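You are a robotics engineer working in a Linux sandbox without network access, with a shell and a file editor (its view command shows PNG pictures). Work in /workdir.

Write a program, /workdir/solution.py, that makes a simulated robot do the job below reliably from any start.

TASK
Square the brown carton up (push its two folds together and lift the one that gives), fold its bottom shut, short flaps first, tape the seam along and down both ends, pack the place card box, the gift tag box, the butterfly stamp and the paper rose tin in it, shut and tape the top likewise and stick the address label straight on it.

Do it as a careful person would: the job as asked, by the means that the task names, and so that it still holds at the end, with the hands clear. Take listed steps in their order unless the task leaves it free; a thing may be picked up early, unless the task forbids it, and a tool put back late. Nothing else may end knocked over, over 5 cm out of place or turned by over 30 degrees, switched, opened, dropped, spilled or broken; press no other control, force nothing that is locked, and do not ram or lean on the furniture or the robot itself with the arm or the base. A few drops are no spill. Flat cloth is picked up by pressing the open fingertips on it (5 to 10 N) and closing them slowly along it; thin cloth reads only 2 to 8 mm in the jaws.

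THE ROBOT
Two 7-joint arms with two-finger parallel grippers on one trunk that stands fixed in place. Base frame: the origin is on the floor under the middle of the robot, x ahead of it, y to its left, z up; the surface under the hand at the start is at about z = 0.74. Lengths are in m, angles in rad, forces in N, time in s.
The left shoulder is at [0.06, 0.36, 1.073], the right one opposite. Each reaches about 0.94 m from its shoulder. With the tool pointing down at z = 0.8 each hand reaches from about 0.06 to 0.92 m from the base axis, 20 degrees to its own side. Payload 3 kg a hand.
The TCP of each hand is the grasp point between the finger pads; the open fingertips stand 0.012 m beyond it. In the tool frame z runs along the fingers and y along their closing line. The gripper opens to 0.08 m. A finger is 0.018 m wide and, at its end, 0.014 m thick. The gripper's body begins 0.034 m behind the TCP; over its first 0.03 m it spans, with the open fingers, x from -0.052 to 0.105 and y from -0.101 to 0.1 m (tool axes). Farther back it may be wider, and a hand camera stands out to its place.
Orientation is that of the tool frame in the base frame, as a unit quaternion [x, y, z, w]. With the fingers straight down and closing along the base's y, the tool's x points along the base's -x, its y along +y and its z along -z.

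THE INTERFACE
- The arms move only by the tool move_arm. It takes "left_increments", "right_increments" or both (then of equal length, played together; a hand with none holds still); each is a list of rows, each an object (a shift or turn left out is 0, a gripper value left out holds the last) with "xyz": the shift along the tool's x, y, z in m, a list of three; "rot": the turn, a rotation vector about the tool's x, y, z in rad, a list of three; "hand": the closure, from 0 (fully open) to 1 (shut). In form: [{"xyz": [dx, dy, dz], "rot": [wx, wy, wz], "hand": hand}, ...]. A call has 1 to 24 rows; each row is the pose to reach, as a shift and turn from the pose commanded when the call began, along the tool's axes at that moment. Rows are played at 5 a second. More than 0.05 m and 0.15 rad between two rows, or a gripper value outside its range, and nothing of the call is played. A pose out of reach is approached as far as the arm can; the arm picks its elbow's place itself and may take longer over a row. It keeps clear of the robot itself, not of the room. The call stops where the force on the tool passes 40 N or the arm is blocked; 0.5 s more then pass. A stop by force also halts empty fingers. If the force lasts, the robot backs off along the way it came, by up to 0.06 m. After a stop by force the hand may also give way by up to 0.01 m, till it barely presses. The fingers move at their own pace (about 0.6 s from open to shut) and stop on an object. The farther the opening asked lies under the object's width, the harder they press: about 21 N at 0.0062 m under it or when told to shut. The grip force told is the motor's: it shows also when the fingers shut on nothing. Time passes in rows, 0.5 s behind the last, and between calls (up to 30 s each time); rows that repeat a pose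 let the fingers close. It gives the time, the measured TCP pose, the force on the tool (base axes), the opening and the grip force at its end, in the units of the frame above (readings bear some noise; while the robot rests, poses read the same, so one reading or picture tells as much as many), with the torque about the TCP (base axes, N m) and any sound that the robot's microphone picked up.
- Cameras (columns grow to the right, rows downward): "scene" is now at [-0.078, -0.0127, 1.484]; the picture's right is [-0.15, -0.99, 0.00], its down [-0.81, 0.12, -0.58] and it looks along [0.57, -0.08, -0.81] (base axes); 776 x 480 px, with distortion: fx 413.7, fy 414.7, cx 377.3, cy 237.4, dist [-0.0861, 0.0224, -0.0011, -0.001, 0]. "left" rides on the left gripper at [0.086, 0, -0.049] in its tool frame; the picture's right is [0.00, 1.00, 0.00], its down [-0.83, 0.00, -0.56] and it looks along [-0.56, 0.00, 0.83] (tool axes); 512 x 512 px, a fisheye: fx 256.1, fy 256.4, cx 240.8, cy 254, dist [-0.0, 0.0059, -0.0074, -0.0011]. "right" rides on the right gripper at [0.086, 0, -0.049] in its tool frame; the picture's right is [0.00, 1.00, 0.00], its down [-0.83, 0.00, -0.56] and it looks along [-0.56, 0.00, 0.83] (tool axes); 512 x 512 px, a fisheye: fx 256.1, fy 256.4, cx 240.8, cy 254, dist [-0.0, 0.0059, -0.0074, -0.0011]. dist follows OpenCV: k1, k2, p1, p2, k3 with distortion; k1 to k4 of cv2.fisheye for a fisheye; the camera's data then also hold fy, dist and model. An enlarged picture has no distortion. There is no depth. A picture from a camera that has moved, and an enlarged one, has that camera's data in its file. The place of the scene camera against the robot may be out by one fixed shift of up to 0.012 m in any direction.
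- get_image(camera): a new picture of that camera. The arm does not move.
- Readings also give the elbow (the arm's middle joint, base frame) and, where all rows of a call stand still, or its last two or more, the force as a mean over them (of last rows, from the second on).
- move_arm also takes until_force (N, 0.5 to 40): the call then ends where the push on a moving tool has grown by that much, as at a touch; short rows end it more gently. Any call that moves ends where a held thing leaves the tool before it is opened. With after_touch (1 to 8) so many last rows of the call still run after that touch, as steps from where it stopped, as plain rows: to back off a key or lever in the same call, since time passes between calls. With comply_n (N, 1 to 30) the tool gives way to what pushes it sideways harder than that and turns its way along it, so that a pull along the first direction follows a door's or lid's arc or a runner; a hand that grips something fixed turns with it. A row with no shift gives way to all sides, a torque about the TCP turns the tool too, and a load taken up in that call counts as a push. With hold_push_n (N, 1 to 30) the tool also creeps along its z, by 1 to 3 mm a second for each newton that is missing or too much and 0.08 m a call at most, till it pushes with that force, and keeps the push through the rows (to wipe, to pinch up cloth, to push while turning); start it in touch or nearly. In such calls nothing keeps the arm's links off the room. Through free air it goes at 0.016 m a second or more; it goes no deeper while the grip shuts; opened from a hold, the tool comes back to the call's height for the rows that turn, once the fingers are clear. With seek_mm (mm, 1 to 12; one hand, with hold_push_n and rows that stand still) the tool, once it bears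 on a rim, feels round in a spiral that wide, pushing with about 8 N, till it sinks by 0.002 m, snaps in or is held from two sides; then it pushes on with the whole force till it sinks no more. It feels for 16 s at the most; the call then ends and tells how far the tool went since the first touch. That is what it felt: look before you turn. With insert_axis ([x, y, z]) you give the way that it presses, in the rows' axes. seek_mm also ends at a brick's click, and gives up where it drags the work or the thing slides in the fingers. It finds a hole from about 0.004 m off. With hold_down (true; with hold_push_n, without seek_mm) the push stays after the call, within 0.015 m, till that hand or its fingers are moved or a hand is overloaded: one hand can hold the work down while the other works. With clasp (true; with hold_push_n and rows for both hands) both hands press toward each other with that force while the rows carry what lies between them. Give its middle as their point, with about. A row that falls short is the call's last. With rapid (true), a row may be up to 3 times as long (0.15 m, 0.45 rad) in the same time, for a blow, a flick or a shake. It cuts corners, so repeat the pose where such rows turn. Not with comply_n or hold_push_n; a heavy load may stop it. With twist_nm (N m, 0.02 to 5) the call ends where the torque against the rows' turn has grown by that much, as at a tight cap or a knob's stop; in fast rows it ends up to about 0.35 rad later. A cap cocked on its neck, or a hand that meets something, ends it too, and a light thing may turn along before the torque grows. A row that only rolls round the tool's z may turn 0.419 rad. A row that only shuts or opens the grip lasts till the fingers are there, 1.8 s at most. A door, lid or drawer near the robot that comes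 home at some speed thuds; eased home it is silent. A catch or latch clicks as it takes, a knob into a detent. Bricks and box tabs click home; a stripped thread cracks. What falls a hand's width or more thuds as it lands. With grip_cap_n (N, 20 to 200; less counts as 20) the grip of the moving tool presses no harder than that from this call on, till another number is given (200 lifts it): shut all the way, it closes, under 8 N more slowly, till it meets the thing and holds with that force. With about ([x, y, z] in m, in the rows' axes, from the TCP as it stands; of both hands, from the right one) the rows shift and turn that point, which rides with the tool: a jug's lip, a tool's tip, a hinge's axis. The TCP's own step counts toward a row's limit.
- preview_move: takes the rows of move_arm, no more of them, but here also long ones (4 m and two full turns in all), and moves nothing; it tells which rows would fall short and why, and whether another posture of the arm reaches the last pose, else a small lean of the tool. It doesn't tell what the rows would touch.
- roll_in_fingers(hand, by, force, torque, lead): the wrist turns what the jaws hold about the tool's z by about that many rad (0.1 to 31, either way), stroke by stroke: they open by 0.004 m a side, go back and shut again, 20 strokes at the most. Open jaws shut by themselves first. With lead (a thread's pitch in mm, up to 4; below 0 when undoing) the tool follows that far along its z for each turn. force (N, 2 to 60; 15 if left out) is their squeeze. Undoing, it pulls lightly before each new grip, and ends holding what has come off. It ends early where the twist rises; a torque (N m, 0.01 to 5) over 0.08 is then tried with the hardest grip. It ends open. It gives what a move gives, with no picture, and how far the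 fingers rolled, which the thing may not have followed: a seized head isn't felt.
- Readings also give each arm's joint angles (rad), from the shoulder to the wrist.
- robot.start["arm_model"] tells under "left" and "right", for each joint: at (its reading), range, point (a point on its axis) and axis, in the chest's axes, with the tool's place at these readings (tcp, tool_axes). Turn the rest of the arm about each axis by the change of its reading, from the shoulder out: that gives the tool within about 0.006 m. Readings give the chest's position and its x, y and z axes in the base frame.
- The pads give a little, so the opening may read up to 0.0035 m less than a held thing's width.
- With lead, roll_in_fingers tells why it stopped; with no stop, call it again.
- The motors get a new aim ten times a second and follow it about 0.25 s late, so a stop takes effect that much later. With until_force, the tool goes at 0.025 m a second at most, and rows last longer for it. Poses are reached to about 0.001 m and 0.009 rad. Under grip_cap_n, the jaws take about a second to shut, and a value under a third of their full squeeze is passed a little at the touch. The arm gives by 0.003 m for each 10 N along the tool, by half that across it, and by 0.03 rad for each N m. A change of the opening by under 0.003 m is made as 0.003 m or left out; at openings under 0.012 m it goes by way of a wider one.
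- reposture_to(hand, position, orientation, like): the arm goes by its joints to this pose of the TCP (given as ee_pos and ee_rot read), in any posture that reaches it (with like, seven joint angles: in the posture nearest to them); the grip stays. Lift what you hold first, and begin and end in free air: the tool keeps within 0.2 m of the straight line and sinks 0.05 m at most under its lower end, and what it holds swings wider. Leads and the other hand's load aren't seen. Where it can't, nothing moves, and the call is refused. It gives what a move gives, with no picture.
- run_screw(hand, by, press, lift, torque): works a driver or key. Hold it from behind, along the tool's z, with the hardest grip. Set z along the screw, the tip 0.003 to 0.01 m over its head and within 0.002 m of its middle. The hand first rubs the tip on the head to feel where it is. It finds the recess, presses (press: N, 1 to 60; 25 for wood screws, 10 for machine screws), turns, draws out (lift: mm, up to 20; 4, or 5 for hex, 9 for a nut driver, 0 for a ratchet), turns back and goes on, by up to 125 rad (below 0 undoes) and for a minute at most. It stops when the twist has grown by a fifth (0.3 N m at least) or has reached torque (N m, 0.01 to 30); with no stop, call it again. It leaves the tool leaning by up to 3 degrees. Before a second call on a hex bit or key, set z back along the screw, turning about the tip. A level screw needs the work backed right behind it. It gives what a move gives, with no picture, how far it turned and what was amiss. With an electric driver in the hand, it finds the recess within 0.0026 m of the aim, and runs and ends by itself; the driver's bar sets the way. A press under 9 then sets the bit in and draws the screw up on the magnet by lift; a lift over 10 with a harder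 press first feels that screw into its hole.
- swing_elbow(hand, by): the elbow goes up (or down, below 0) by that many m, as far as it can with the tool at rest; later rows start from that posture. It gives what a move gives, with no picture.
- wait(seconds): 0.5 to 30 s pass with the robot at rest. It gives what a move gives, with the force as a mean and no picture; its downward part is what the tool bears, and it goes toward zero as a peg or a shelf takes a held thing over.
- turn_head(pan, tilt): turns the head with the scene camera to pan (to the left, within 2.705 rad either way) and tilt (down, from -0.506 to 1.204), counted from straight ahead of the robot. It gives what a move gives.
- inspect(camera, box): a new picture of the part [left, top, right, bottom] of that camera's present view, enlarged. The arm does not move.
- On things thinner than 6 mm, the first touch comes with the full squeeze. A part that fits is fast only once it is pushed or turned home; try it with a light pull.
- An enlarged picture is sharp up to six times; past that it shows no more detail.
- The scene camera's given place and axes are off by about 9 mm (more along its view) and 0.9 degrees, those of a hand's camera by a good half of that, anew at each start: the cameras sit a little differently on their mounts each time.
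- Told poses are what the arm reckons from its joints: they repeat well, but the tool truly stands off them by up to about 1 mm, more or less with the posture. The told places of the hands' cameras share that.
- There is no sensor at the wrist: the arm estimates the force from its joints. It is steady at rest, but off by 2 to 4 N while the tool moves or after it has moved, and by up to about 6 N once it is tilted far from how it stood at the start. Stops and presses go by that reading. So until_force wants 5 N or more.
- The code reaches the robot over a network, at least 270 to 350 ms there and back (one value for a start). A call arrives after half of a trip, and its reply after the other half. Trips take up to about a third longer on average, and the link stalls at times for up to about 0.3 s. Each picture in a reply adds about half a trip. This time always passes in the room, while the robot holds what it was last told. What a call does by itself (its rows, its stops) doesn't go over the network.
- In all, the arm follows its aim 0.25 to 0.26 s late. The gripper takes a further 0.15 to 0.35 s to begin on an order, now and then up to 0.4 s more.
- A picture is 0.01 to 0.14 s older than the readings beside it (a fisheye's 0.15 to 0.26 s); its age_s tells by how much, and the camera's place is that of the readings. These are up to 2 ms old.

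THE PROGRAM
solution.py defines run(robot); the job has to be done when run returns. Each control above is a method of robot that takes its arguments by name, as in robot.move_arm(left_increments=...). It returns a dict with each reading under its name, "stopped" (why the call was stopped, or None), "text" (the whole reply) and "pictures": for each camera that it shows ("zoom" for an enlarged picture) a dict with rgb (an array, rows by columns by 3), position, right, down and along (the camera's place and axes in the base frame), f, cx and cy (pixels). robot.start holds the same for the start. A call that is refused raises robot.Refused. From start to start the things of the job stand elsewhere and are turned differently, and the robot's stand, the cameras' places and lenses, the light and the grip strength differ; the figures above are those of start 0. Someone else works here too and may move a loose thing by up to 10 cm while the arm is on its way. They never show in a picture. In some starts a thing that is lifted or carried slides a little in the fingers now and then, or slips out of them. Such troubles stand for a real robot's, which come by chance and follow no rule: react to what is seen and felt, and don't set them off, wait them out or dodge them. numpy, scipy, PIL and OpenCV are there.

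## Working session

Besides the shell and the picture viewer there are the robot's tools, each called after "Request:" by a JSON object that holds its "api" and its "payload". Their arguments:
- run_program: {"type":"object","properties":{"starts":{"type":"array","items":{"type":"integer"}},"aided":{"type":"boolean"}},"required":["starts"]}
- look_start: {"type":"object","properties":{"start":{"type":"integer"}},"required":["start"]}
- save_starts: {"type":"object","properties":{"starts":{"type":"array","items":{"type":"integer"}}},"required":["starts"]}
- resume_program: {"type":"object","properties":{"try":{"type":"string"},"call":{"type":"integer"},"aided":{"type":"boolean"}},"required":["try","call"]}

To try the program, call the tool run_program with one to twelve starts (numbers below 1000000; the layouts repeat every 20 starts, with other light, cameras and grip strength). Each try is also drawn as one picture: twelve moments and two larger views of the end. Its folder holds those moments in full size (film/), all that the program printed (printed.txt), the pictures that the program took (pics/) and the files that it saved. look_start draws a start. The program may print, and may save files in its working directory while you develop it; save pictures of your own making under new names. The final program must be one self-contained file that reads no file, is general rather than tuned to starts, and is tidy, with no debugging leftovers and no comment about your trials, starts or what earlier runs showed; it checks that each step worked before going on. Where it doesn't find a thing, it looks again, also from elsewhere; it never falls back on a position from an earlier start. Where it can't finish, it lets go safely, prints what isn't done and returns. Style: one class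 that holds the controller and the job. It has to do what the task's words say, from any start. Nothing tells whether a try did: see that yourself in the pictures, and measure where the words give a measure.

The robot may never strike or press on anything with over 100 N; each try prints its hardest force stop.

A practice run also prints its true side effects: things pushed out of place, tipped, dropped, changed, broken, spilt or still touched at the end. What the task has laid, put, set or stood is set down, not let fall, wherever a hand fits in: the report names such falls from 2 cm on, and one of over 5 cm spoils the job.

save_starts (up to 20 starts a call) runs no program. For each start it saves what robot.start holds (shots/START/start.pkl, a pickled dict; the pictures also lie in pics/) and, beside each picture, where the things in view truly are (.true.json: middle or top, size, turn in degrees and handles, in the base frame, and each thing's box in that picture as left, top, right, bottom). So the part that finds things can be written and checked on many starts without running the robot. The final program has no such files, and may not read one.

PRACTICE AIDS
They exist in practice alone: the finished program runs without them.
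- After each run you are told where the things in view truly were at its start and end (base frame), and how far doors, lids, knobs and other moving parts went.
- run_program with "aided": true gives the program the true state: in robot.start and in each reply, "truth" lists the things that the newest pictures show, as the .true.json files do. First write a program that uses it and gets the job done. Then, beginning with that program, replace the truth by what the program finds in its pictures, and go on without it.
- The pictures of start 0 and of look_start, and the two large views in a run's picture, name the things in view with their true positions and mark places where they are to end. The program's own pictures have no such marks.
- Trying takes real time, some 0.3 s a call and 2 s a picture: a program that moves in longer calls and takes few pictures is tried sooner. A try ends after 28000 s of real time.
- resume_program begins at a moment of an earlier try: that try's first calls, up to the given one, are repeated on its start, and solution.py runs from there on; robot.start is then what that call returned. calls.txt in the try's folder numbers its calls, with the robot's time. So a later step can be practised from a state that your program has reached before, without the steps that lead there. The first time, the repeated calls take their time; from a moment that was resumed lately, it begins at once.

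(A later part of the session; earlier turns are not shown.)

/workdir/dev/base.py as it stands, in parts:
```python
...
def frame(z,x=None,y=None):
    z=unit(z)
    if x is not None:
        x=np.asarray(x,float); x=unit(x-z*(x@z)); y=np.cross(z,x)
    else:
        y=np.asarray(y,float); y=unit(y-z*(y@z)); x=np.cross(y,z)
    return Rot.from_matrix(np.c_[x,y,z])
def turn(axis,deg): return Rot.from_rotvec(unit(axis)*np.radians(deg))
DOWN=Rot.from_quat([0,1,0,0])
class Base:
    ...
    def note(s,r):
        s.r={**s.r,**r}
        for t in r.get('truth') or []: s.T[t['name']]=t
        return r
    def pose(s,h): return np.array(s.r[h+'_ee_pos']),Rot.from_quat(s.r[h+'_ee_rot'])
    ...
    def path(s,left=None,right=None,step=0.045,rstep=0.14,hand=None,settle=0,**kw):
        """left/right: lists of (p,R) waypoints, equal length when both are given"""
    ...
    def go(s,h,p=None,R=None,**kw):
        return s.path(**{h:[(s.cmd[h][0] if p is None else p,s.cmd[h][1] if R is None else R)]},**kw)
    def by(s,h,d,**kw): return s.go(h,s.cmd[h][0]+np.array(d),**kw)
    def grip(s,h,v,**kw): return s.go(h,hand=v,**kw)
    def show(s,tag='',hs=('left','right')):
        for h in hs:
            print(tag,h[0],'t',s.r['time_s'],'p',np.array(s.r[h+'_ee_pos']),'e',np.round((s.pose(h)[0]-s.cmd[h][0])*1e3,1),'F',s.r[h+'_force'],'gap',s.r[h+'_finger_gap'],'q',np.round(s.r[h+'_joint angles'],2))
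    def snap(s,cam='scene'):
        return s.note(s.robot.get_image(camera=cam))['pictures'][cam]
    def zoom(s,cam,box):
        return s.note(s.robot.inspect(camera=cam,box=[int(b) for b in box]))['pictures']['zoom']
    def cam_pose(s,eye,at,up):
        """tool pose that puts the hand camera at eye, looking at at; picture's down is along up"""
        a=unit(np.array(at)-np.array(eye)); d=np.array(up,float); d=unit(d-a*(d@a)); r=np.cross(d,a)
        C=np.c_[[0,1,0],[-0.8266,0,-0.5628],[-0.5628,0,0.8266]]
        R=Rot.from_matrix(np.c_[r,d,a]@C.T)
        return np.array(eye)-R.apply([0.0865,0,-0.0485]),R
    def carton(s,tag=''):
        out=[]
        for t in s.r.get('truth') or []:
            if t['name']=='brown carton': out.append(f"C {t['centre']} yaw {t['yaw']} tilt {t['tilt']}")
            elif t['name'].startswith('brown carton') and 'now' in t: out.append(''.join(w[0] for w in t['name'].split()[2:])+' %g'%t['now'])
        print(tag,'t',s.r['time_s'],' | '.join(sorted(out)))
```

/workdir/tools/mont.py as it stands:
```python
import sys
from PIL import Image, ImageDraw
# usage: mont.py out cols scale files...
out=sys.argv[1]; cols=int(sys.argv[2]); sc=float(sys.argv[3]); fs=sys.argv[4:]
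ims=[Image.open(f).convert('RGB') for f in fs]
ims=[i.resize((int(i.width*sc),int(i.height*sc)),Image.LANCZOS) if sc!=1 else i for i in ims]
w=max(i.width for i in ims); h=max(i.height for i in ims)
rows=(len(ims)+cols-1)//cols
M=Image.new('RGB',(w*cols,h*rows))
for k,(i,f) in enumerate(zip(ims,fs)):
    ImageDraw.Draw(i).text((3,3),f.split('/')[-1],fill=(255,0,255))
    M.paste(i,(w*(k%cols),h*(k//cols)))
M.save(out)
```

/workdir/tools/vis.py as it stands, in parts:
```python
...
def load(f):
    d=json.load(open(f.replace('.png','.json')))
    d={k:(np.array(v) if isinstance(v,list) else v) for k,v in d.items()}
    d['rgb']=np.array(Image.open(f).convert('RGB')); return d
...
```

Request:
{"api": "run_program", "payload": {"starts": [7], "aided": true}}

```text
start 7: the program ran to its end; ended at 38 s after 25 calls; force stops 1, the hardest at 40 N; side effects: oc gun is still touched; picture: runs/010_start7/film.png
truly, at the start (base frame, m): brown carton middle [0.51, 0.07, 0.742], turned -90.0 degrees; place card box middle [0.523, 0.368, 0.762], turned 101.0 degrees; brown carton inside top [0.465, 0.07, 0.818], turned -90.0 degrees; gift tag box middle [0.502, 0.46, 0.76], turned 101.0 degrees; butterfly stamp middle [0.653, 0.393, 0.759], turned 106.0 degrees; paper rose tin middle [0.635, 0.486, 0.762], turned 101.0 degrees; address label middle [0.544, -0.435, 0.815], turned -90.0 degrees; carton leaflet middle [0.83, -0.02, 0.873], turned -90.0 degrees; brown carton back top flap middle [0.599, -0.08, 0.751], turned to 0.0 degrees (shut 90.0, open 0.0); brown carton back wall middle [0.51, -0.08, 0.751], turned to 178.0 degrees (shut 90.0, open 0.0); red parcel tape gun middle [0.53, -0.29, 0.769], turned 0.0 degrees; order board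 middle [0.575, 0.426, 0.743], turned 101.0 degrees; brown carton front top flap middle [0.599, 0.07, 0.742], turned to 0.0 degrees (shut 90.0, open 0.0); brown carton back bottom flap middle [0.421, -0.08, 0.751], turned to 0.0 degrees (shut 90.0, open 0.0); brown carton left top flap middle [0.595, 0.105, 0.748], turned to 0.0 degrees (shut 90.0, open 0.0); brown carton left bottom flap middle [0.425, 0.105, 0.748], turned to 0.0 degrees (shut 90.0, open 0.0)
truly, at the end (base frame, m): brown carton middle [0.51, 0.07, 0.742], turned -90.0 degrees; place card box middle [0.523, 0.368, 0.762], turned 101.0 degrees; brown carton inside top [0.465, 0.07, 0.818], turned -90.0 degrees; gift tag box middle [0.502, 0.46, 0.76], turned 101.0 degrees; butterfly stamp middle [0.653, 0.393, 0.759], turned 106.0 degrees; paper rose tin middle [0.635, 0.486, 0.762], turned 101.0 degrees; address label middle [0.544, -0.435, 0.815], turned -90.0 degrees; red parcel tape gun middle [0.533, -0.182, 1.02], turned -77.0 degrees; brown carton back wall middle [0.51, -0.08, 0.751], turned to 178.0 degrees (shut 90.0, open 0.0); brown carton right bottom flap middle [0.425, -0.115, 0.744], turned to -0.0 degrees (shut 90.0, open 0.0); brown carton back bottom flap middle [0.421, -0.08, 0.751], turned to 0.0 degrees (shut 90.0, open 0.0); brown carton back top flap middle [0.599, -0.08, 0.751], turned to 0.0 degrees (shut 90.0, open 0.0); order board middle [0.575, 0.426, 0.743], turned 101.0 degrees; brown carton front bottom flap middle [0.421, 0.07, 0.742], turned to 0.0 degrees (shut 90.0, open 0.0); brown carton front top flap middle [0.599, 0.07, 0.742], turned to 0.0 degrees (shut 90.0, open 0.0); brown carton left wall middle [0.51, 0.105, 0.748], turned to 2.0 degrees (shut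 90.0, open 0.0)
truly, parts that move: brown carton back top flap turns from 90 (shut) to 0 (open) degrees: 0 at the start, 0 to 0 on the way, 0 at the end; brown carton back wall turns from 90 (shut) to 0 (open) degrees: 178 at the start, 178 to 178 on the way, 178 at the end; brown carton front top flap turns from 90 (shut) to 0 (open) degrees: 0 at the start, 0 to 0 on the way, 0 at the end; brown carton back bottom flap turns from 90 (shut) to 0 (open) degrees: 0 at the start, 0 to 0 on the way, 0 at the end; brown carton left top flap turns from 90 (shut) to 0 (open) degrees: 0 at the start, 0 to 0 on the way, 0 at the end; brown carton left bottom flap turns from 90 (shut) to 0 (open) degrees: 0 at the start, 0 to 0 on the way, 0 at the end; brown carton left wall turns from 90 (shut) to 0 (open) degrees: 2 at the start, 2 to 2 on the way, 2 at the end; brown carton front bottom flap turns from 90 (shut) to 0 (open) degrees: 0 at the start, 0 to 0 on the way, 0 at the end
'tilt': 76, 'foot_top_z': [0.867, 1.162], 'handles': [[0.504, -0.11, 1.059]]}
[ 0.5328 -0.2807  0.8941]
   OFF right 0.0686 0.731 [-0.819, -1.213, 1.482, 2.763, 2.852, 0.855, 0.49]
0 r t 30.2 p [ 0.5069 -0.1578  1.0281] e [0. 0. 0.] F [0.3, -0.9, -6.9] gap 0.022 q [-0.82 -1.21  1.48  2.76  2.85  0.86  0.49]
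[0.58, 0.39, -0.3]
   OFF right 0.0714 0.727 [-0.815, -1.19, 1.475, 2.759, 2.861, 0.85, 0.468]
0.005 r t 31.2 p [ 0.5068 -0.1567  1.029 ] e [0. 0. 0.] F [-0.3, -0.9, -6.9] gap 0.022 q [-0.82 -1.19  1.48  2.76  2.86  0.85  0.47]
[0.5, 0.21, -0.24]
   OFF right 0.0754 0.717 [-0.817, -1.23, 1.487, 2.759, 2.861, 0.848, 0.518]
0.01 r t 32.4 p [ 0.5071 -0.1567  1.0294] e [0. 0. 0.] F [0.0, -0.8, -7.0] gap 0.022 q [-0.82 -1.23  1.49  2.76  2.86  0.85  0.52]
[0.35, 0.19, -0.26]
   OFF right 0.0837 0.717 [-0.819, -1.243, 1.491, 2.759, 2.859, 0.852, 0.531]
0.02 r t 33.4 p [ 0.5073 -0.1565  1.0299] e [0. 0. 0.] F [-0.3, -1.0, -6.8] gap 0.022 q [-0.82 -1.24  1.49  2.76  2.86  0.85  0.53]
[0.38, 0.22, -0.25]
   OFF right 0.0996 0.712 [-0.819, -1.328, 1.517, 2.759, 2.855, 0.86, 0.625]
0.04 r t 34.4 p [ 0.5074 -0.1546  1.0314] e [0. 0. 0.] F [-0.5, -1.0, -7.1] gap 0.022 q [-0.82 -1.33  1.52  2.76  2.86  0.86  0.62]
[0.44, 0.08, -0.27]
   OFF right 0.1184 0.702 [-0.82, -1.417, 1.545, 2.763, 2.855, 0.874, 0.726]
0.06 r t 35.5 p [ 0.5076 -0.1547  1.0317] e [0. 0. 0.] F [0.5, -0.6, -7.3] gap 0.022 q [-0.82 -1.42  1.54  2.76  2.86  0.87  0.73]
[0.38, 0.02, -0.09]
   OFF right 0.1167 0.593 [-0.817, -1.478, 1.564, 2.761, 2.854, 0.878, 0.799]
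0.08 r t 36.5 p [ 0.5077 -0.1536  1.0321] e [0. 0. 0.] F [0.1, -0.4, -6.8] gap 0.022 q [-0.82 -1.48  1.56  2.76  2.85  0.88  0.8 ]
[0.36, 0.0, -0.19]
   OFF right 0.1126 0.492 [-0.808, -1.62, 1.607, 2.752, 2.859, 0.873, 0.96]
0.1 r t 37.8 p [ 0.509  -0.1498  1.0345] e [0. 0. 0.] F [-0.5, -0.6, -7.6] gap 0.022 q [-0.81 -1.62  1.61  2.75  2.86  0.87  0.96]
[0.33, -0.04, -0.26]
end {'name': 'red parcel tape gun', 'centre': [0.533, -0.183, 1.02], 'size': [0.307, 0.125, 0.058], 'yaw': -77.0, 'tilt': 77, 'foot_top_z': [0.869, 1.171], 'handles': [[0.51, -0.103, 1.067]]}
['brown carton', 'place card box', 'brown carton inside', 'gift tag box', 'butterfly stamp', 'paper rose tin', 'address label', 'red parcel tape gun', 'brown carton back wall', 'brown carton right wall', 'brown carton right bottom flap', 'brown carton right top flap', 'brown carton back bottom flap', 'brown carton back top flap', 'order board', 'brown carton front bottom flap']
```

```bash
cd /workdir; head -42 runs/010_start7/printed.txt | grep -v "^left\|^chest\|^head" | cut -c1-250;  python3 tools/mont.py /tmp/a.png 2 1 runs/010_start7/film/0[46]*.png $(ls runs/010_start7/pics/*_right.png | tail -1) $(ls runs/010_start7/pics/*_scene.png | tail -1)
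```

```text
   STOP stopped in row 4 (right hand): the force on the tool passed its limit at 40 N (the readings are from after the stop); the commanded pose is now the measured one
time_s: 7.6
right_ee_pos: [0.4914, -0.3062, 0.7811]
right_ee_rot: [0.001, 1.0, -0.001, 0.0]
right_force: [1.7, -0.2, 1.5]
right_mean force: [0.9, -0.1, 1.89]
right_ft_torque: [-0.03, 0.43, -0.19]
right_finger_gap: 0.022
right_gripper_force: 26.7
right_joint angles: [0.141, 0.335, -0.014, 2.585, 0.01, 0.222, 0.12]
right_elbow: [0.24, -0.3361, 1.3439]
right joints allow a turn about the tool's z of: [2.793, -4.538]
stops so far: 1, the hardest at 40 N
27.4 0.022
gripped {'name': 'red parcel tape gun', 'centre': [0.53, -0.289, 0.769], 'size': [0.307, 0.125, 0.058], 'yaw': 0.0, 'tilt': 0, 'foot_top_z': [0.74, 0.798], 'handles': [[0.436, -0.306, 0.769]]}
[1.7, 0.4, 1.5]
lifted {'name': 'red parcel tape gun', 'centre': [0.53, -0.29, 0.868], 'size': [0.307, 0.125, 0.058], 'yaw': 0.0, 'tilt': 1, 'foot_top_z': [0.838, 0.898], 'handles': [[0.436, -0.307, 0.869]]}
[-0.6, 0.8, -4.1] [-0.25, 0.4, -0.09] 0.022
w {'name': 'red parcel tape gun', 'centre': [0.53, -0.29, 0.868], 'size': [0.307, 0.125, 0.058], 'yaw': 0.0, 'tilt': 0, 'foot_top_z': [0.838, 0.898], 'handles': [[0.436, -0.307, 0.869]]}
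   OFF right 0.0556 0.742 [-0.803, -1.068, 1.426, 2.759, 2.862, 0.838, 0.325]
 r t 25.7 p [ 0.5062 -0.1575  1.0288] e [0. 0. 0.] F [0.7, -1.2, -7.4] gap 0.022 q [-0.8  -1.07  1.43  2.76  2.86  0.84  0.32]
up {'name': 'red parcel tape gun', 'centre': [0.533, -0.189, 1.016], 'size': [0.307, 0.125, 0.058], 'yaw': -73.0, 'tilt': 77, 'foot_top_z': [0.869, 1.163], 'handles': [[0.503, -0.109, 1.06]]}
   OFF right 0.0947 0.744 [-0.803, -1.066, 1.426, 2.761, 2.861, 0.84, 0.323]
   OFF right 0.0232 0.146 [-0.817, -1.169, 1.468, 2.763, 2.857, 0.859, 0.442]
touch r t 28.7 p [ 0.5067 -0.1578  1.0277] e [0. 0. 0.] F [0.0, -0.8, -7.2] gap 0.022 q [-0.82 -1.17  1.47  2.76  2.86  0.86  0.44]
touch {'name': 'red parcel tape gun', 'centre': [0.533, -0.189, 1.015], 'size': [0.307, 0.125, 0.058], 'yaw': -73.0, 'tilt': 76, 'foot_top_z': [0.867, 1.162], 'handles': [[0.504, -0.11, 1.059]]}
[ 0.5328 -0.2807  0.8941]
   OFF right 0.0686 0.731 [-0.819, -1.213, 1.482, 2.763, 2.852, 0.855, 0.49]
0 r t 30.2 p [ 0.5069 -0.1578  1.0281] e [0. 0. 0.] F [0.3, -0.9, -6.9] gap 0.022 q [-0.82 -1.21  1.48  2.76  2.85  0.86  0.49]
[0.58, 0.39, -0.3]
```

View /tmp/a.png

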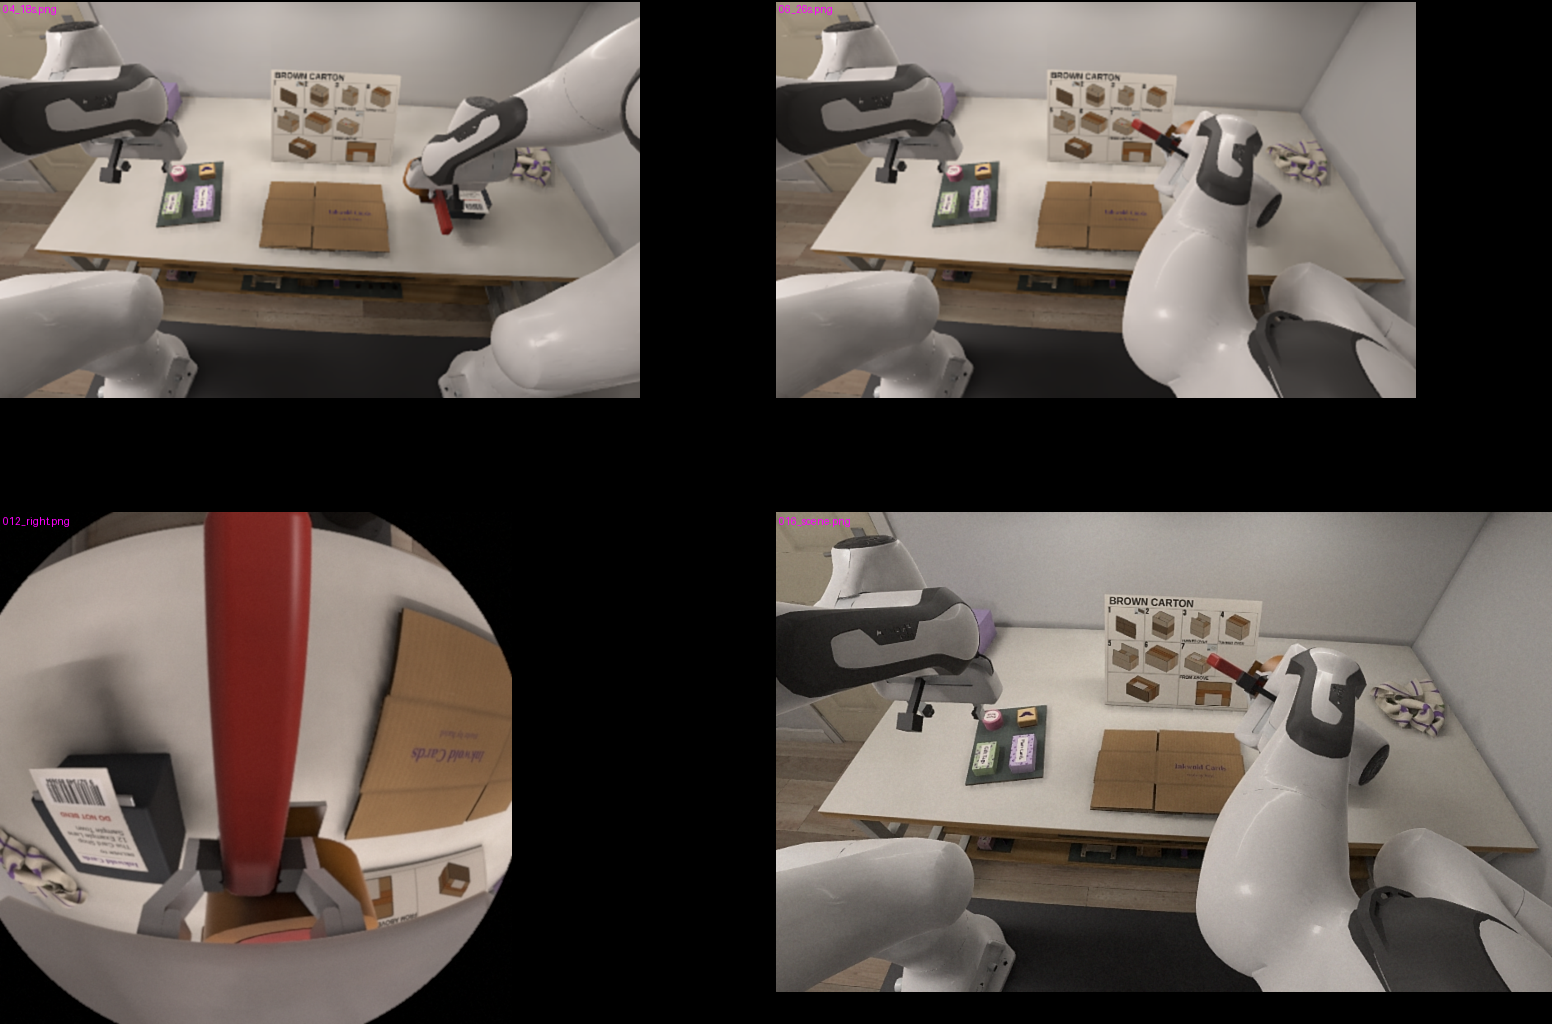

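```bash
cd /workdir
cat > tools/kin.py <<'EOF'
import numpy as np, pickle
from scipy.spatial.transform import Rotation as Rot
AM=pickle.load(open('/workdir/shots/0/start.pkl','rb'))['arm_model']
CH=np.array([0,0,1.073])
def rod(a,t):
    K=np.array([[0,-a[2],a[1]],[a[2],0,-a[0]],[-a[1],a[0],0]]); return np.eye(3)+np.sin(t)*K+(1-np.cos(t))*K@K
class Arm:
    def __init__(s,h):
        m=AM[h]; s.q0=np.array(m['at']); s.lim=np.array(m['range']); s.P=np.array(m['point'])+CH
        s.A=np.array(m['axis']); s.A/=np.linalg.norm(s.A,axis=1)[:,None]; s.tcp=np.array(m['tcp'])+CH; s.R0=Rot.from_matrix(np.array(m['tool_axes']).T).as_matrix()
    def fk(s,q):
        R=np.eye(3); t=np.zeros(3); P=[];A=[]
        for i in range(7):
            P.append(R@s.P[i]+t); A.append(R@s.A[i]); Ri=rod(s.A[i],q[i]-s.q0[i])
            t=t+R@(s.P[i]-Ri@s.P[i]); R=R@Ri
        return R@s.tcp+t,R@s.R0,np.array(P),np.array(A)
    def ik(s,p,R,q,it=60,null=0.1,margin=0.03):
        q=np.array(q,float); Rm=R.as_matrix(); mid=s.lim.mean(1); half=(s.lim[:,1]-s.lim[:,0])/2
        for k in range(it):
            pc,Rc,P,A=s.fk(q); e=np.r_[p-pc,0.3*Rot.from_matrix(Rm@Rc.T).as_rotvec()]
            J=np.r_[np.cross(A,pc-P).T,0.3*A.T]; Ji=J.T@np.linalg.inv(J@J.T+1e-4*np.eye(6))
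            u=(q-mid)/half; g=-u**5*half
            dq=Ji@e+(null if k<it-8 else 0)*(np.eye(7)-Ji@J)@g
            n=np.abs(dq).max(); dq*=min(1,0.3/max(n,1e-9))
            q=np.clip(q+dq,s.lim[:,0]+margin,s.lim[:,1]-margin)
            if n<1e-4: break
        pc,Rc,P,A=s.fk(q)
        return q,np.linalg.norm(p-pc)+0.3*Rot.from_matrix(Rm@Rc.T).magnitude()
    def margin(s,q): return np.minimum(q-s.lim[:,0],s.lim[:,1]-q)
ARM={h:Arm(h) for h in ('left','right')}
if __name__=='__main__':
    np.set_printoptions(precision=4,suppress=True)
    print(ARM['right'].fk([-0.819,-1.213,1.482,2.763,2.852,0.855,0.49])[0],'vs 0.5069 -0.1578 1.0281')
    print(ARM['left'].fk([-0.54,0.52,0.8,2.67,-1.79,0.4,1.93])[0],'vs 0.3645 0.1797 0.7593')
    for h in ARM:
        p,R,P,A=ARM[h].fk(np.zeros(7)); print(h,p,R,P,A,sep='\n')
EOF
python3 tools/kin.py
cat > /tmp/k.py <<'EOF'
import sys; sys.path.insert(0,'/workdir/tools'); sys.path.insert(0,'/workdir/dev')
from kin import *; from base import *
arm=ARM['right']
def gunpose(roller,m,lean,beta,ag=0.03,flip=False):
    t=np.radians(lean); a=-Z*np.cos(t)-m*np.sin(t); b=-m*np.cos(t)+Z*np.sin(t); c=np.cross(a,b); B=np.radians(beta)
    z=a*np.sin(B)-c*np.cos(B); x=a*np.cos(B)+c*np.sin(B)
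    return roller-(0.2357-ag)*a+0.0314*b, frame(z,x=-x if flip else x)
for cx,cy in ((0.40,-0.05),(0.52,-0.05),(0.64,-0.05)):
  print('centre',cx,cy)
  for md in (90,120,150,180,210,240,270):
    m=np.array([np.cos(np.radians(md)),np.sin(np.radians(md)),0]); out=[]
    for beta in (0,20,40,60):
        best=-1
        for seed in ([0.3,0.3,0,1.9,0,1,0.4],[0,0,0,2.2,1,1,0],[0,0,0,2.2,-1,1,0],[0.5,0.8,-0.8,2,1.5,1,-1]):
            q=np.array(seed,float); mm=9
            for sx,z,lean in ((0,0.93,20),(-0.11,0.93,0),(-0.12,0.88,-15),(-0.11,0.93,0),(0,0.93,20),(0.11,0.93,40),(0.12,0.87,55),(0.12,0.80,55)):
                p,R=gunpose(np.array([cx,cy,z])+m*sx,m,lean,beta); q,e=arm.ik(p,R,q,it=40)
                mg=arm.margin(q); mg[6]=9
                mm=min(mm,mg.min() if e<0.003 else -1)
            best=max(best,mm)
        out.append(round(best,2))
    print('  dir',md,out)
EOF
time python3 /tmp/k.py
```

```text
[ 0.5067 -0.1582  1.0281] vs 0.5069 -0.1578 1.0281
[0.3632 0.1797 0.7594] vs 0.3645 0.1797 0.7593
left
[-0.0281  0.36    1.9799]
[[ 1.     -0.0003 -0.0001]
 [ 0.0003  1.      0.    ]
 [ 0.0001 -0.      1.    ]]
[[ 0.06    0.36    1.073 ]
 [ 0.06    0.36    1.073 ]
 [ 0.06    0.36    1.389 ]
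 [ 0.1425  0.36    1.389 ]
 [ 0.06    0.36    1.7728]
 [ 0.06    0.36    1.7728]
 [-0.0281  0.36    1.8799]]
[[ 0.      0.     -1.    ]
 [-0.      1.      0.    ]
 [ 0.      0.     -1.    ]
 [-0.0002  1.     -0.    ]
 [ 0.0001 -0.0001 -1.    ]
 [-0.0003  1.     -0.0001]
 [ 0.0001 -0.     -1.    ]]
right
[-0.0278 -0.3599  1.98  ]
[[ 1.      0.0001  0.0002]
 [-0.0001  1.      0.0001]
 [-0.0002 -0.0001  1.    ]]
[[ 0.06   -0.36    1.073 ]
 [ 0.06   -0.36    1.073 ]
 [ 0.06   -0.36    1.389 ]
 [ 0.1425 -0.36    1.389 ]
 [ 0.0601 -0.36    1.773 ]
 [ 0.0601 -0.36    1.773 ]
 [-0.0278 -0.3599  1.88  ]]
[[ 0.      0.      1.    ]
 [ 0.      1.      0.    ]
 [ 0.     -0.      1.    ]
 [ 0.0001  1.     -0.    ]
 [ 0.0002  0.0001  1.    ]
 [ 0.0001  1.     -0.0001]
 [ 0.0002  0.0001  1.    ]]
centre 0.4 -0.05
  dir 90 [-1, -1, -1, -1]
  dir 120 [-1, -1, np.float64(0.23), np.float64(0.38)]
  dir 150 [-1, -1, np.float64(0.25), np.float64(0.34)]
  dir 180 [-1, -1, -1, -1]
  dir 210 [-1, -1, -1, -1]
  dir 240 [-1, np.float64(0.29), np.float64(0.1), -1]
  dir 270 [-1, -1, -1, np.float64(0.36)]
centre 0.52 -0.05
  dir 90 [-1, np.float64(0.2), np.float64(0.33), -1]
  dir 120 [-1, np.float64(0.26), np.float64(0.52), np.float64(0.71)]
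  dir 150 [-1, -1, np.float64(0.22), np.float64(0.5)]
  dir 180 [-1, -1, -1, -1]
  dir 210 [-1, -1, -1, -1]
  dir 240 [-1, -1, -1, -1]
  dir 270 [-1, -1, -1, -1]
centre 0.64 -0.05
  dir 90 [-1, -1, np.float64(0.24), -1]
  dir 120 [-1, np.float64(0.38), np.float64(0.65), np.float64(1.06)]
  dir 150 [-1, -1, -1, np.float64(0.68)]
  dir 180 [np.float64(0.03), -1, -1, -1]
  dir 210 [-1, -1, -1, -1]
  dir 240 [-1, -1, -1, -1]
  dir 270 [-1, -1, -1, -1]
real	0m16.652s
user	0m16.804s
sys	0m0.036s
```

```bash
cd /workdir
cat > dev/e5.py <<'EOF'
def run(robot):
    s=Base(robot)
    H=np.array([0.564,-0.354,0.769]); ag=0.045; cg=0.008; B=np.radians(25)
    def gun(tag):
        for t in s.r['truth']:
            if 'tape' in t['name']: print(tag,t['name'],t.get('centre'),t.get('yaw'),t.get('tilt'),t.get('handles'))
    def tool(h,a,b):
        c=np.cross(a,b); return h+ag*a+cg*c, frame(a*np.sin(B)-c*np.cos(B),x=a*np.cos(B)+c*np.sin(B))
    p,R=tool(H,X,Y)
    s.go('right',[0.55,-0.35,1.05],DOWN)
    s.go('right',p+[0,0,0.2],turn(Z,90)*DOWN,hand=0.4)
    s.go('right',p+[0,0,0.2],turn(Z,175)*DOWN); s.show(hs=['right'])
    s.go('right',p+[0,0,0.06],R); s.go('right',p,R,step=0.01); s.show(hs=['right'])
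    s.grip('right',1,settle=3); print(s.r['right_gripper_force'],s.r['right_finger_gap'])
    s.snap(); gun('gripped')
    s.by('right',[0,0,0.15],step=0.02); gun('lifted')
    s.snap('right')
    m=np.array([np.cos(np.radians(115)),np.sin(np.radians(115)),0])
    def G(p,lean):
        t=np.radians(lean); a=-Z*np.cos(t)-m*np.sin(t); b=-m*np.cos(t)+Z*np.sin(t)
        return tool(p-0.2357*a+0.0314*b,a,b)
    P0=np.array([0.64,-0.16,0.752+0.011])
    s.path(right=[G(P0+[0,0,0.1],25)]); s.show(hs=['right']); s.snap(); gun('up')
    s.path(right=[G(P0+[0,0,0.006],25)],step=0.02)
    def rep(tag):
        r=s.note(robot.wait(seconds=0.5)); print(tag,'F',r['right_force'],r['right_ft_torque'],'e',np.round((s.pose('right')[0]-s.cmd['right'][0])*1e3,1),r['right_finger_gap'],r['text'].split('time_s')[0],r['text'].split('head pan')[1][24:],end=''); gun(''); 
    rep('above')
    for dz in (0.003,0,-0.002,-0.004):
        s.path(right=[G(P0+[0,0,dz],25)]); rep(dz)
    P0[2]-=0.003
    for d in (0.005,0.01,0.02,0.04,0.08,0.12):
        s.path(right=[G(P0+m*d,25)],step=0.005); rep(d)
    s.carton()
    P1=P0+m*0.12
    s.go('left',*s.cam_pose(P1+[0.05,0.2,0.16],P1-m*0.03,Z)) if 0 else None
    s.zoom('scene',[330,150,530,300])
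    for dz in (0.01,0.03):
        s.path(right=[G(P1+[0,0,dz]+m*dz*0.5,25)],step=0.005); rep(dz)
    s.zoom('scene',[330,150,530,300])
    P2=P1+[0,0,0.03]+m*0.015
    for lean in (15,5,-5,-15,-25,-35):
        s.path(right=[G(P2,lean)],rstep=0.04); rep(lean)
    s.zoom('scene',[330,150,530,300]); s.carton()
    s.by('right',[0,0,0.06],step=0.005); rep('up'); s.zoom('scene',[330,150,530,300]); s.carton()
    print([t['name'] for t in s.r['truth']])
EOF
cat dev/base.py dev/e5.py > solution.py
```

```text
(no output)
```

Request:
{"api": "run_program", "payload": {"starts": [3], "aided": true}}

```text
start 3: the program ran to its end; ended at 83 s after 55 calls; force stops 1, the hardest at 40 N; side effects: oc gun is still touched; picture: runs/011_start3/film.png
truly, at the start (base frame, m): brown carton middle [0.606, 0.066, 0.742], turned -86.0 degrees; place card box middle [0.649, 0.363, 0.762], turned 68.0 degrees; brown carton inside top [0.562, 0.063, 0.818], turned -86.0 degrees; gift tag box middle [0.681, 0.451, 0.76], turned 68.0 degrees; butterfly stamp middle [0.771, 0.313, 0.759], turned 73.0 degrees; paper rose tin middle [0.806, 0.401, 0.762], turned 68.0 degrees; address label middle [0.58, -0.53, 0.815], turned -54.0 degrees; brown carton back bottom flap middle [0.528, -0.089, 0.751], turned to 0.0 degrees (shut 90.0, open 0.0); brown carton back wall middle [0.616, -0.083, 0.751], turned to 178.0 degrees (shut 90.0, open 0.0); brown carton front bottom flap middle [0.518, 0.06, 0.742], turned to 0.0 degrees (shut 90.0, open 0.0); brown carton back top flap middle [0.705, -0.078, 0.751], turned to 0.0 degrees (shut 90.0, open 0.0); brown carton left bottom flap middle [0.519, 0.095, 0.748], turned to 0.0 degrees (shut 90.0, open 0.0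); brown carton left wall middle [0.604, 0.101, 0.748], turned to 2.0 degrees (shut 90.0, open 0.0); red parcel tape gun middle [0.657, -0.336, 0.769], turned 0.0 degrees; brown carton front top flap middle [0.695, 0.072, 0.742], turned to 0.0 degrees (shut 90.0, open 0.0); brown carton left top flap middle [0.689, 0.107, 0.748], turned to 0.0 degrees (shut 90.0, open 0.0)
truly, at the end (base frame, m): brown carton middle [0.606, 0.066, 0.742], turned -86.0 degrees; place card box middle [0.649, 0.363, 0.762], turned 68.0 degrees; brown carton inside top [0.562, 0.063, 0.818], turned -86.0 degrees; gift tag box middle [0.681, 0.451, 0.76], turned 68.0 degrees; butterfly stamp middle [0.771, 0.313, 0.759], turned 73.0 degrees; paper rose tin middle [0.806, 0.401, 0.762], turned 68.0 degrees; red parcel tape gun middle [0.643, -0.144, 0.941], turned 108.0 degrees; brown carton back wall middle [0.616, -0.083, 0.751], turned to 178.0 degrees (shut 90.0, open 0.0); brown carton back top flap middle [0.705, -0.078, 0.751], turned to 0.0 degrees (shut 90.0, open 0.0); brown carton right bottom flap middle [0.534, -0.124, 0.744], turned to 0.0 degrees (shut 90.0, open 0.0); brown carton back bottom flap middle [0.528, -0.089, 0.751], turned to 0.0 degrees (shut 90.0, open 0.0); brown carton front top flap middle [0.695, 0.072, 0.742], turned to -0.0 degrees (shut 90.0, open 0.0); brown carton front bottom flap middle [0.518, 0.06, 0.742], turned to 0.0 degrees (shut 90.0, open 0.0); carton leaflet middle [0.912, -0.005, 0.873], turned -79.0 degrees; brown carton left wall middle [0.604, 0.101, 0.748], turned to 2.0 degrees (shut 90.0, open 0.0); brown carton left top flap middle [0.689, 0.107, 0.748], turned to 0.0 degrees (shut 90.0, open 0.0)
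truly, parts that move: brown carton back bottom flap turns from 90 (shut) to 0 (open) degrees: 0 at the start, 0 to 0 on the way, 0 at the end; brown carton back wall turns from 90 (shut) to 0 (open) degrees: 178 at the start, 178 to 178 on the way, 178 at the end; brown carton front bottom flap turns from 90 (shut) to 0 (open) degrees: 0 at the start, 0 to 0 on the way, 0 at the end; brown carton back top flap turns from 90 (shut) to 0 (open) degrees: 0 at the start, 0 to 0 on the way, 0 at the end; brown carton left bottom flap turns from 90 (shut) to 0 (open) degrees: 0 at the start, 0 to 0 on the way, 0 at the end; brown carton left wall turns from 90 (shut) to 0 (open) degrees: 2 at the start, 2 to 2 on the way, 2 at the end; brown carton front top flap turns from 90 (shut) to 0 (open) degrees: 0 at the start, 0 to 0 on the way, -0 at the end; brown carton left top flap turns from 90 (shut) to 0 (open) degrees: 0 at the start, 0 to 0 on the way, 0 at the end
03] e [-1.  -1.2  3.4] 0.0218  tops so far: 1, the hardest at 40 N red parcel tape gun [0.591, -0.033, 0.914] -55.0 94 [[0.561, 0.015, 0.991]]
 t 52.8 C [0.606, 0.066, 0.743] yaw -86.0 tilt 0 | bbf 0 | btf 0 | bw 178 | fbf 0 | ftf -0 | lbf 0 | lw 2 | rbf 0
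0.01 F [0.6, -0.7, -5.8] [0.29, 0.15, 0.07] e [-1.3 -1.1  0.9] 0.0218  tops so far: 1, the hardest at 40 N red parcel tape gun [0.588, -0.027, 0.921] -55.0 94 [[0.559, 0.019, 0.999]]
0.03 F [0.8, -0.9, -5.3] [0.16, 0.28, 0.05] e [-0.9 -0.9  0.9] 0.0218  tops so far: 1, the hardest at 40 N red parcel tape gun [0.585, -0.019, 0.941] -55.0 94 [[0.555, 0.028, 1.019]]
15 F [-0.1, 1.2, -2.7] [-0.03, 0.49, -0.04] e [-1.1 -1.   1.1] 0.0218  tops so far: 1, the hardest at 40 N red parcel tape gun [0.595, -0.042, 0.942] -49.0 94 [[0.572, -0.009, 1.028]]
5 F [0.6, -0.6, -4.7] [0.05, 0.22, 0.05] e [-0.9 -0.3  1.6] 0.0218  tops so far: 1, the hardest at 40 N red parcel tape gun [0.607, -0.065, 0.938] -24.0 94 [[0.59, -0.046, 1.03]]
-5 F [0.2, 0.4, -4.9] [-0.13, 0.27, -0.05] e [-0.8 -0.9  1. ] 0.0218  tops so far: 1, the hardest at 40 N red parcel tape gun [0.617, -0.089, 0.93] 76.0 94 [[0.607, -0.083, 1.024]]
-15 F [-0.2, -0.2, -3.4] [-0.05, 0.4, 0.17] e [-1.  -1.1  0.4] 0.0218  tops so far: 1, the hardest at 40 N red parcel tape gun [0.627, -0.11, 0.917] 100.0 94 [[0.624, -0.12, 1.011]]
-25 F [0.0, -0.6, -2.3] [-0.08, 0.36, 0.1] e [-0.8 -1.   0.6] 0.0218  tops so far: 1, the hardest at 40 N red parcel tape gun [0.636, -0.128, 0.9] 106.0 94 [[0.64, -0.153, 0.992]]
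-35 F [-0.1, -0.1, -5.5] [0.05, 0.12, 0.02] e [-0.9 -0.2  1.1] 0.0218  tops so far: 1, the hardest at 40 N red parcel tape gun [0.643, -0.143, 0.881] 108.0 93 [[0.654, -0.182, 0.967]]
 t 77.8 C [0.606, 0.066, 0.742] yaw -86.0 tilt 0 | bbf 0 | btf 0 | bw 178 | fbf 0 | ftf -0 | ltf 0 | lw 2 | rbf 0
up F [-0.2, 0.4, -4.4] [-0.19, 0.16, -0.12] e [-0.9 -0.6  0.9] 0.0218  tops so far: 1, the hardest at 40 N red parcel tape gun [0.643, -0.144, 0.941] 108.0 93 [[0.654, -0.183, 1.027]]
 t 82.7 C [0.606, 0.066, 0.742] yaw -86.0 tilt 0 | bbf 0 | btf 0 | bw 178 | fbf 0 | ftf -0 | lw 2 | rbf 0
['brown carton', 'place card box', 'brown carton inside', 'gift tag box', 'butterfly stamp', 'paper rose tin', 'address label', 'red parcel tape gun', 'brown carton back wall', 'brown carton back top flap', 'brown carton right bottom flap', 'brown carton back bottom flap', 'brown carton front top flap', 'brown carton front bottom flap', 'carton leaflet', 'brown carton left wall']
```

```bash
cd /workdir; head -24 $(ls -d runs/* | tail -1)/printed.txt | cut -c1-200
```

```text
 r t 8.1 p [ 0.6093 -0.3541  0.9776] e [ 0.3 -0.1  0.6] F [-1.1, 0.1, 2.1] gap 0.048 q [ 0.06  0.12 -0.05  2.18  0.    0.84 -3.04]
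   STOP stopped in row 6 (right hand): the force on the tool passed its limit at 40 N (the readings are from after the stop); the commanded pose is now the measured one
 r t 12.0 p [ 0.6091 -0.3538  0.7838] e [0. 0. 0.] F [0.2, 0.1, 1.2] gap 0.048 q [ 0.05  0.55 -0.04  2.42 -0.02 -0.27 -3.09]
27.4 0.0218
gripped red parcel tape gun [0.657, -0.336, 0.769] 0.0 0 [[0.563, -0.353, 0.769]]
lifted red parcel tape gun [0.656, -0.337, 0.916] 0.0 3 [[0.562, -0.354, 0.92]]
 r t 22.6 p [ 0.6095 -0.1166  1.0506] e [-1.2 -0.5  1.5] F [0.7, -0.8, -0.8] gap 0.0218 q [ 1.95  0.65 -1.5   2.21  2.86  0.27 -2.67]
up red parcel tape gun [0.641, -0.14, 1.015] -54.0 94 [[0.612, -0.094, 1.093]]
above F [2.6, -1.5, -4.7] [0.26, 0.37, 0.14] e [-0.6 -1.1  1. ] 0.0218  tops so far: 1, the hardest at 40 N red parcel tape gun [0.642, -0.141, 0.92] -54.0 94 [[0.612, -0.094, 0.998]]
0.003 F [1.9, -0.8, -3.8] [0.11, 0.52, 0.06] e [-1.  -0.8  1.1] 0.0218  tops so far: 1, the hardest at 40 N red parcel tape gun [0.642, -0.14, 0.917] -54.0 94 [[0.612, -0.094, 0.995]]
0 F [2.0, -0.8, -3.6] [0.21, 0.35, 0.2] e [-0.9 -0.9  1.2] 0.0218  tops so far: 1, the hardest at 40 N red parcel tape gun [0.642, -0.14, 0.915] -54.0 94 [[0.612, -0.094, 0.992]]
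-0.002 F [0.0, 0.5, -4.3] [0.09, 0.11, 0.13] e [-0.5 -0.6  1.4] 0.0218  tops so far: 1, the hardest at 40 N red parcel tape gun [0.642, -0.14, 0.913] -54.0 94 [[0.612, -0.094, 0.99]]
-0.004 F [0.0, 0.3, -1.8] [0.15, 0.21, 0.06] e [-1.  -1.   1.4] 0.0218  tops so far: 1, the hardest at 40 N red parcel tape gun [0.642, -0.14, 0.911] -54.0 94 [[0.612, -0.094, 0.988]]
0.005 F [0.5, 0.6, -5.6] [0.19, 0.18, 0.07] e [-0.9 -0.5  1. ] 0.0218  tops so far: 1, the hardest at 40 N red parcel tape gun [0.64, -0.136, 0.911] -54.0 94 [[0.61, -0.089, 0.989]]
0.01 F [-0.1, -0.1, -3.1] [0.2, 0.25, 0.04] e [-1.2 -0.7  1.3] 0.0218  tops so far: 1, the hardest at 40 N red parcel tape gun [0.637, -0.131, 0.912] -55.0 94 [[0.608, -0.085, 0.989]]
0.02 F [-0.7, -0.3, -2.6] [0.12, 0.15, 0.02] e [-0.6 -1.1  1.3] 0.0218  tops so far: 1, the hardest at 40 N red parcel tape gun [0.634, -0.123, 0.912] -54.0 94 [[0.604, -0.076, 0.989]]
0.04 F [0.9, -0.2, -1.4] [0.14, 0.09, 0.12] e [-0.8 -1.   1.6] 0.0218  tops so far: 1, the hardest at 40 N red parcel tape gun [0.625, -0.105, 0.912] -55.0 94 [[0.595, -0.058, 0.989]]
0.08 F [0.8, -2.7, 2.8] [-0.33, -0.01, 0.15] e [-1.3 -1.   2.7] 0.0218  tops so far: 1, the hardest at 40 N red parcel tape gun [0.607, -0.069, 0.913] -55.0 94 [[0.578, -0.021, 0.99]]
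0.12 F [1.2, -0.9, 4.6] [-0.35, -0.06, 0.03] e [-1.  -1.2  3.4] 0.0218  tops so far: 1, the hardest at 40 N red parcel tape gun [0.591, -0.033, 0.914] -55.0 94 [[0.561, 0.015, 0.991]]
 t 52.8 C [0.606, 0.066, 0.743] yaw -86.0 tilt 0 | bbf 0 | btf 0 | bw 178 | fbf 0 | ftf -0 | lbf 0 | lw 2 | rbf 0
0.01 F [0.6, -0.7, -5.8] [0.29, 0.15, 0.07] e [-1.3 -1.1  0.9] 0.0218  tops so far: 1, the hardest at 40 N red parcel tape gun [0.588, -0.027, 0.921] -55.0 94 [[0.559, 0.019, 0.999]]
0.03 F [0.8, -0.9, -5.3] [0.16, 0.28, 0.05] e [-0.9 -0.9  0.9] 0.0218  tops so far: 1, the hardest at 40 N red parcel tape gun [0.585, -0.019, 0.941] -55.0 94 [[0.555, 0.028, 1.019]]
15 F [-0.1, 1.2, -2.7] [-0.03, 0.49, -0.04] e [-1.1 -1.   1.1] 0.0218  tops so far: 1, the hardest at 40 N red parcel tape gun [0.595, -0.042, 0.942] -49.0 94 [[0.572, -0.009, 1.028]]
5 F [0.6, -0.6, -4.7] [0.05, 0.22, 0.05] e [-0.9 -0.3  1.6] 0.0218  tops so far: 1, the hardest at 40 N red parcel tape gun [0.607, -0.065, 0.938] -24.0 94 [[0.59, -0.046, 1.03]]
```

```bash
cd /workdir; python3 tools/mont.py /tmp/a.png 3 0.66 runs/011_start3/pics/*zoom.png $(ls runs/011_start3/pics/*_right.png | tail -1) $(ls runs/011_start3/pics/*_scene.png | tail -1)
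```

```text
(no output)
```

View /tmp/a.png

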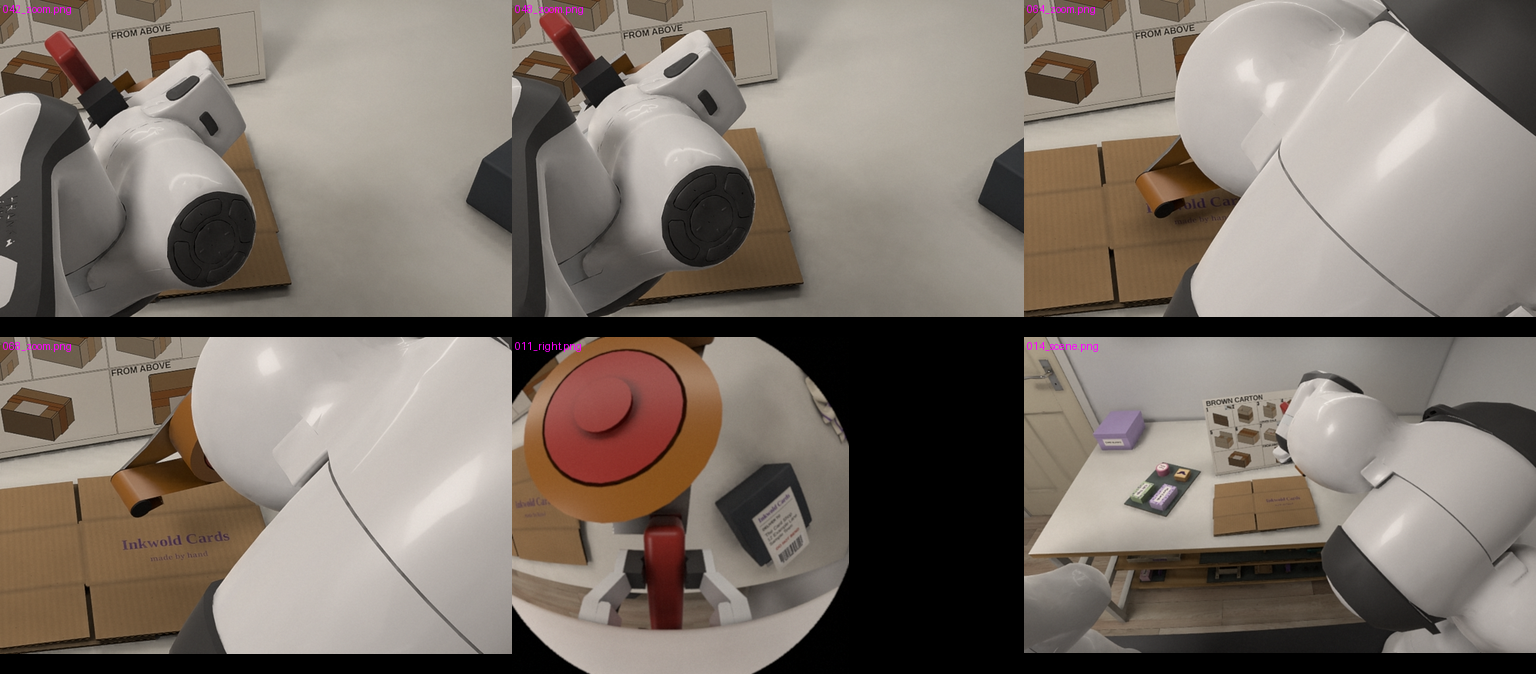

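```bash
cd /workdir; cat runs/011_start3/calls.txt | head -16; cat > dev/e6.py <<'EOF'
def run(robot):
    s=Base(robot)
    ag=0.046; cg=0.0148; B=np.radians(25-3.5)
    def gun(tag):
        for t in s.r['truth']:
            if 'tape' in t['name']: print(tag,t.get('centre'),t.get('yaw'),t.get('tilt'),t.get('handles'))
    def tool(h,a,b):
        c=np.cross(a,b); return h+ag*a+cg*c, frame(a*np.sin(B)-c*np.cos(B),x=a*np.cos(B)+c*np.sin(B))
    m=np.array([np.cos(np.radians(120)),np.sin(np.radians(120)),0])
    def G(p,lean):
        t=np.radians(lean); a=-Z*np.cos(t)-m*np.sin(t); b=-m*np.cos(t)+Z*np.sin(t)
        return tool(p-0.2357*a+0.0314*b,a,b)
    P0=np.array([0.66,-0.04,0.752+0.011])
    s.path(right=[G(P0+[0,0,0.1],15)]); s.show(hs=['right'])
    s.go('left',*s.cam_pose(P0+m*0.3+[0,0,0.25],P0+[0,0,0.25]+m*0.05,Z)) if 0 else None
    s.go('left',P0+m*0.27+[0,0,0.25],frame(-m-0.7*Z,x=Z)); s.show(); s.snap('left'); gun('up')
    s.path(right=[G(P0+[0,0,0.006],15)],step=0.02)
    s.go('left',P0+m*0.16+[0,0,0.08],frame(-m-0.7*Z,x=Z)); s.show(); s.snap('left')
    def rep(tag):
        r=s.note(robot.wait(seconds=0.5)); print(tag,'F',r['right_force'],'e',np.round((s.pose('right')[0]-s.cmd['right'][0])*1e3,1),r['right_finger_gap'],r['text'].split('time_s')[0],r['text'].split('head pan')[1][24:],end=''); gun(''); 
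    rep('above')
    for dz in (0,-0.002,-0.004,-0.006,-0.008):
        s.path(right=[G(P0+[0,0,dz],15)]); rep(dz)
    s.zoom('left',[150,200,330,380])
    P0[2]-=0.007
    for d in (0.005,0.01,0.02,0.04,0.06):
        s.path(right=[G(P0+m*d,15)],step=0.005); rep(d)
    s.carton()
    P1=P0+m*0.06
    s.zoom('left',[130,180,350,400])
    for dz in (0.01,0.03):
        s.path(right=[G(P1+[0,0,dz],15)],step=0.005); rep(dz)
    s.zoom('left',[130,180,350,400]); s.carton()
EOF
cat dev/base.py dev/e6.py > solution.py
```

```text
1 1.9 s move_arm
2 5.1 s move_arm
3 8.1 s move_arm
4 9.8 s move_arm
5 12.0 s move_arm
6 14.0 s move_arm
7 14.2 s get_image
8 16.8 s move_arm
9 17.1 s get_image
10 22.6 s move_arm
11 22.9 s get_image
12 24.8 s move_arm
13 26.1 s wait
14 27.1 s move_arm
15 28.4 s wait
16 29.4 s move_arm
```

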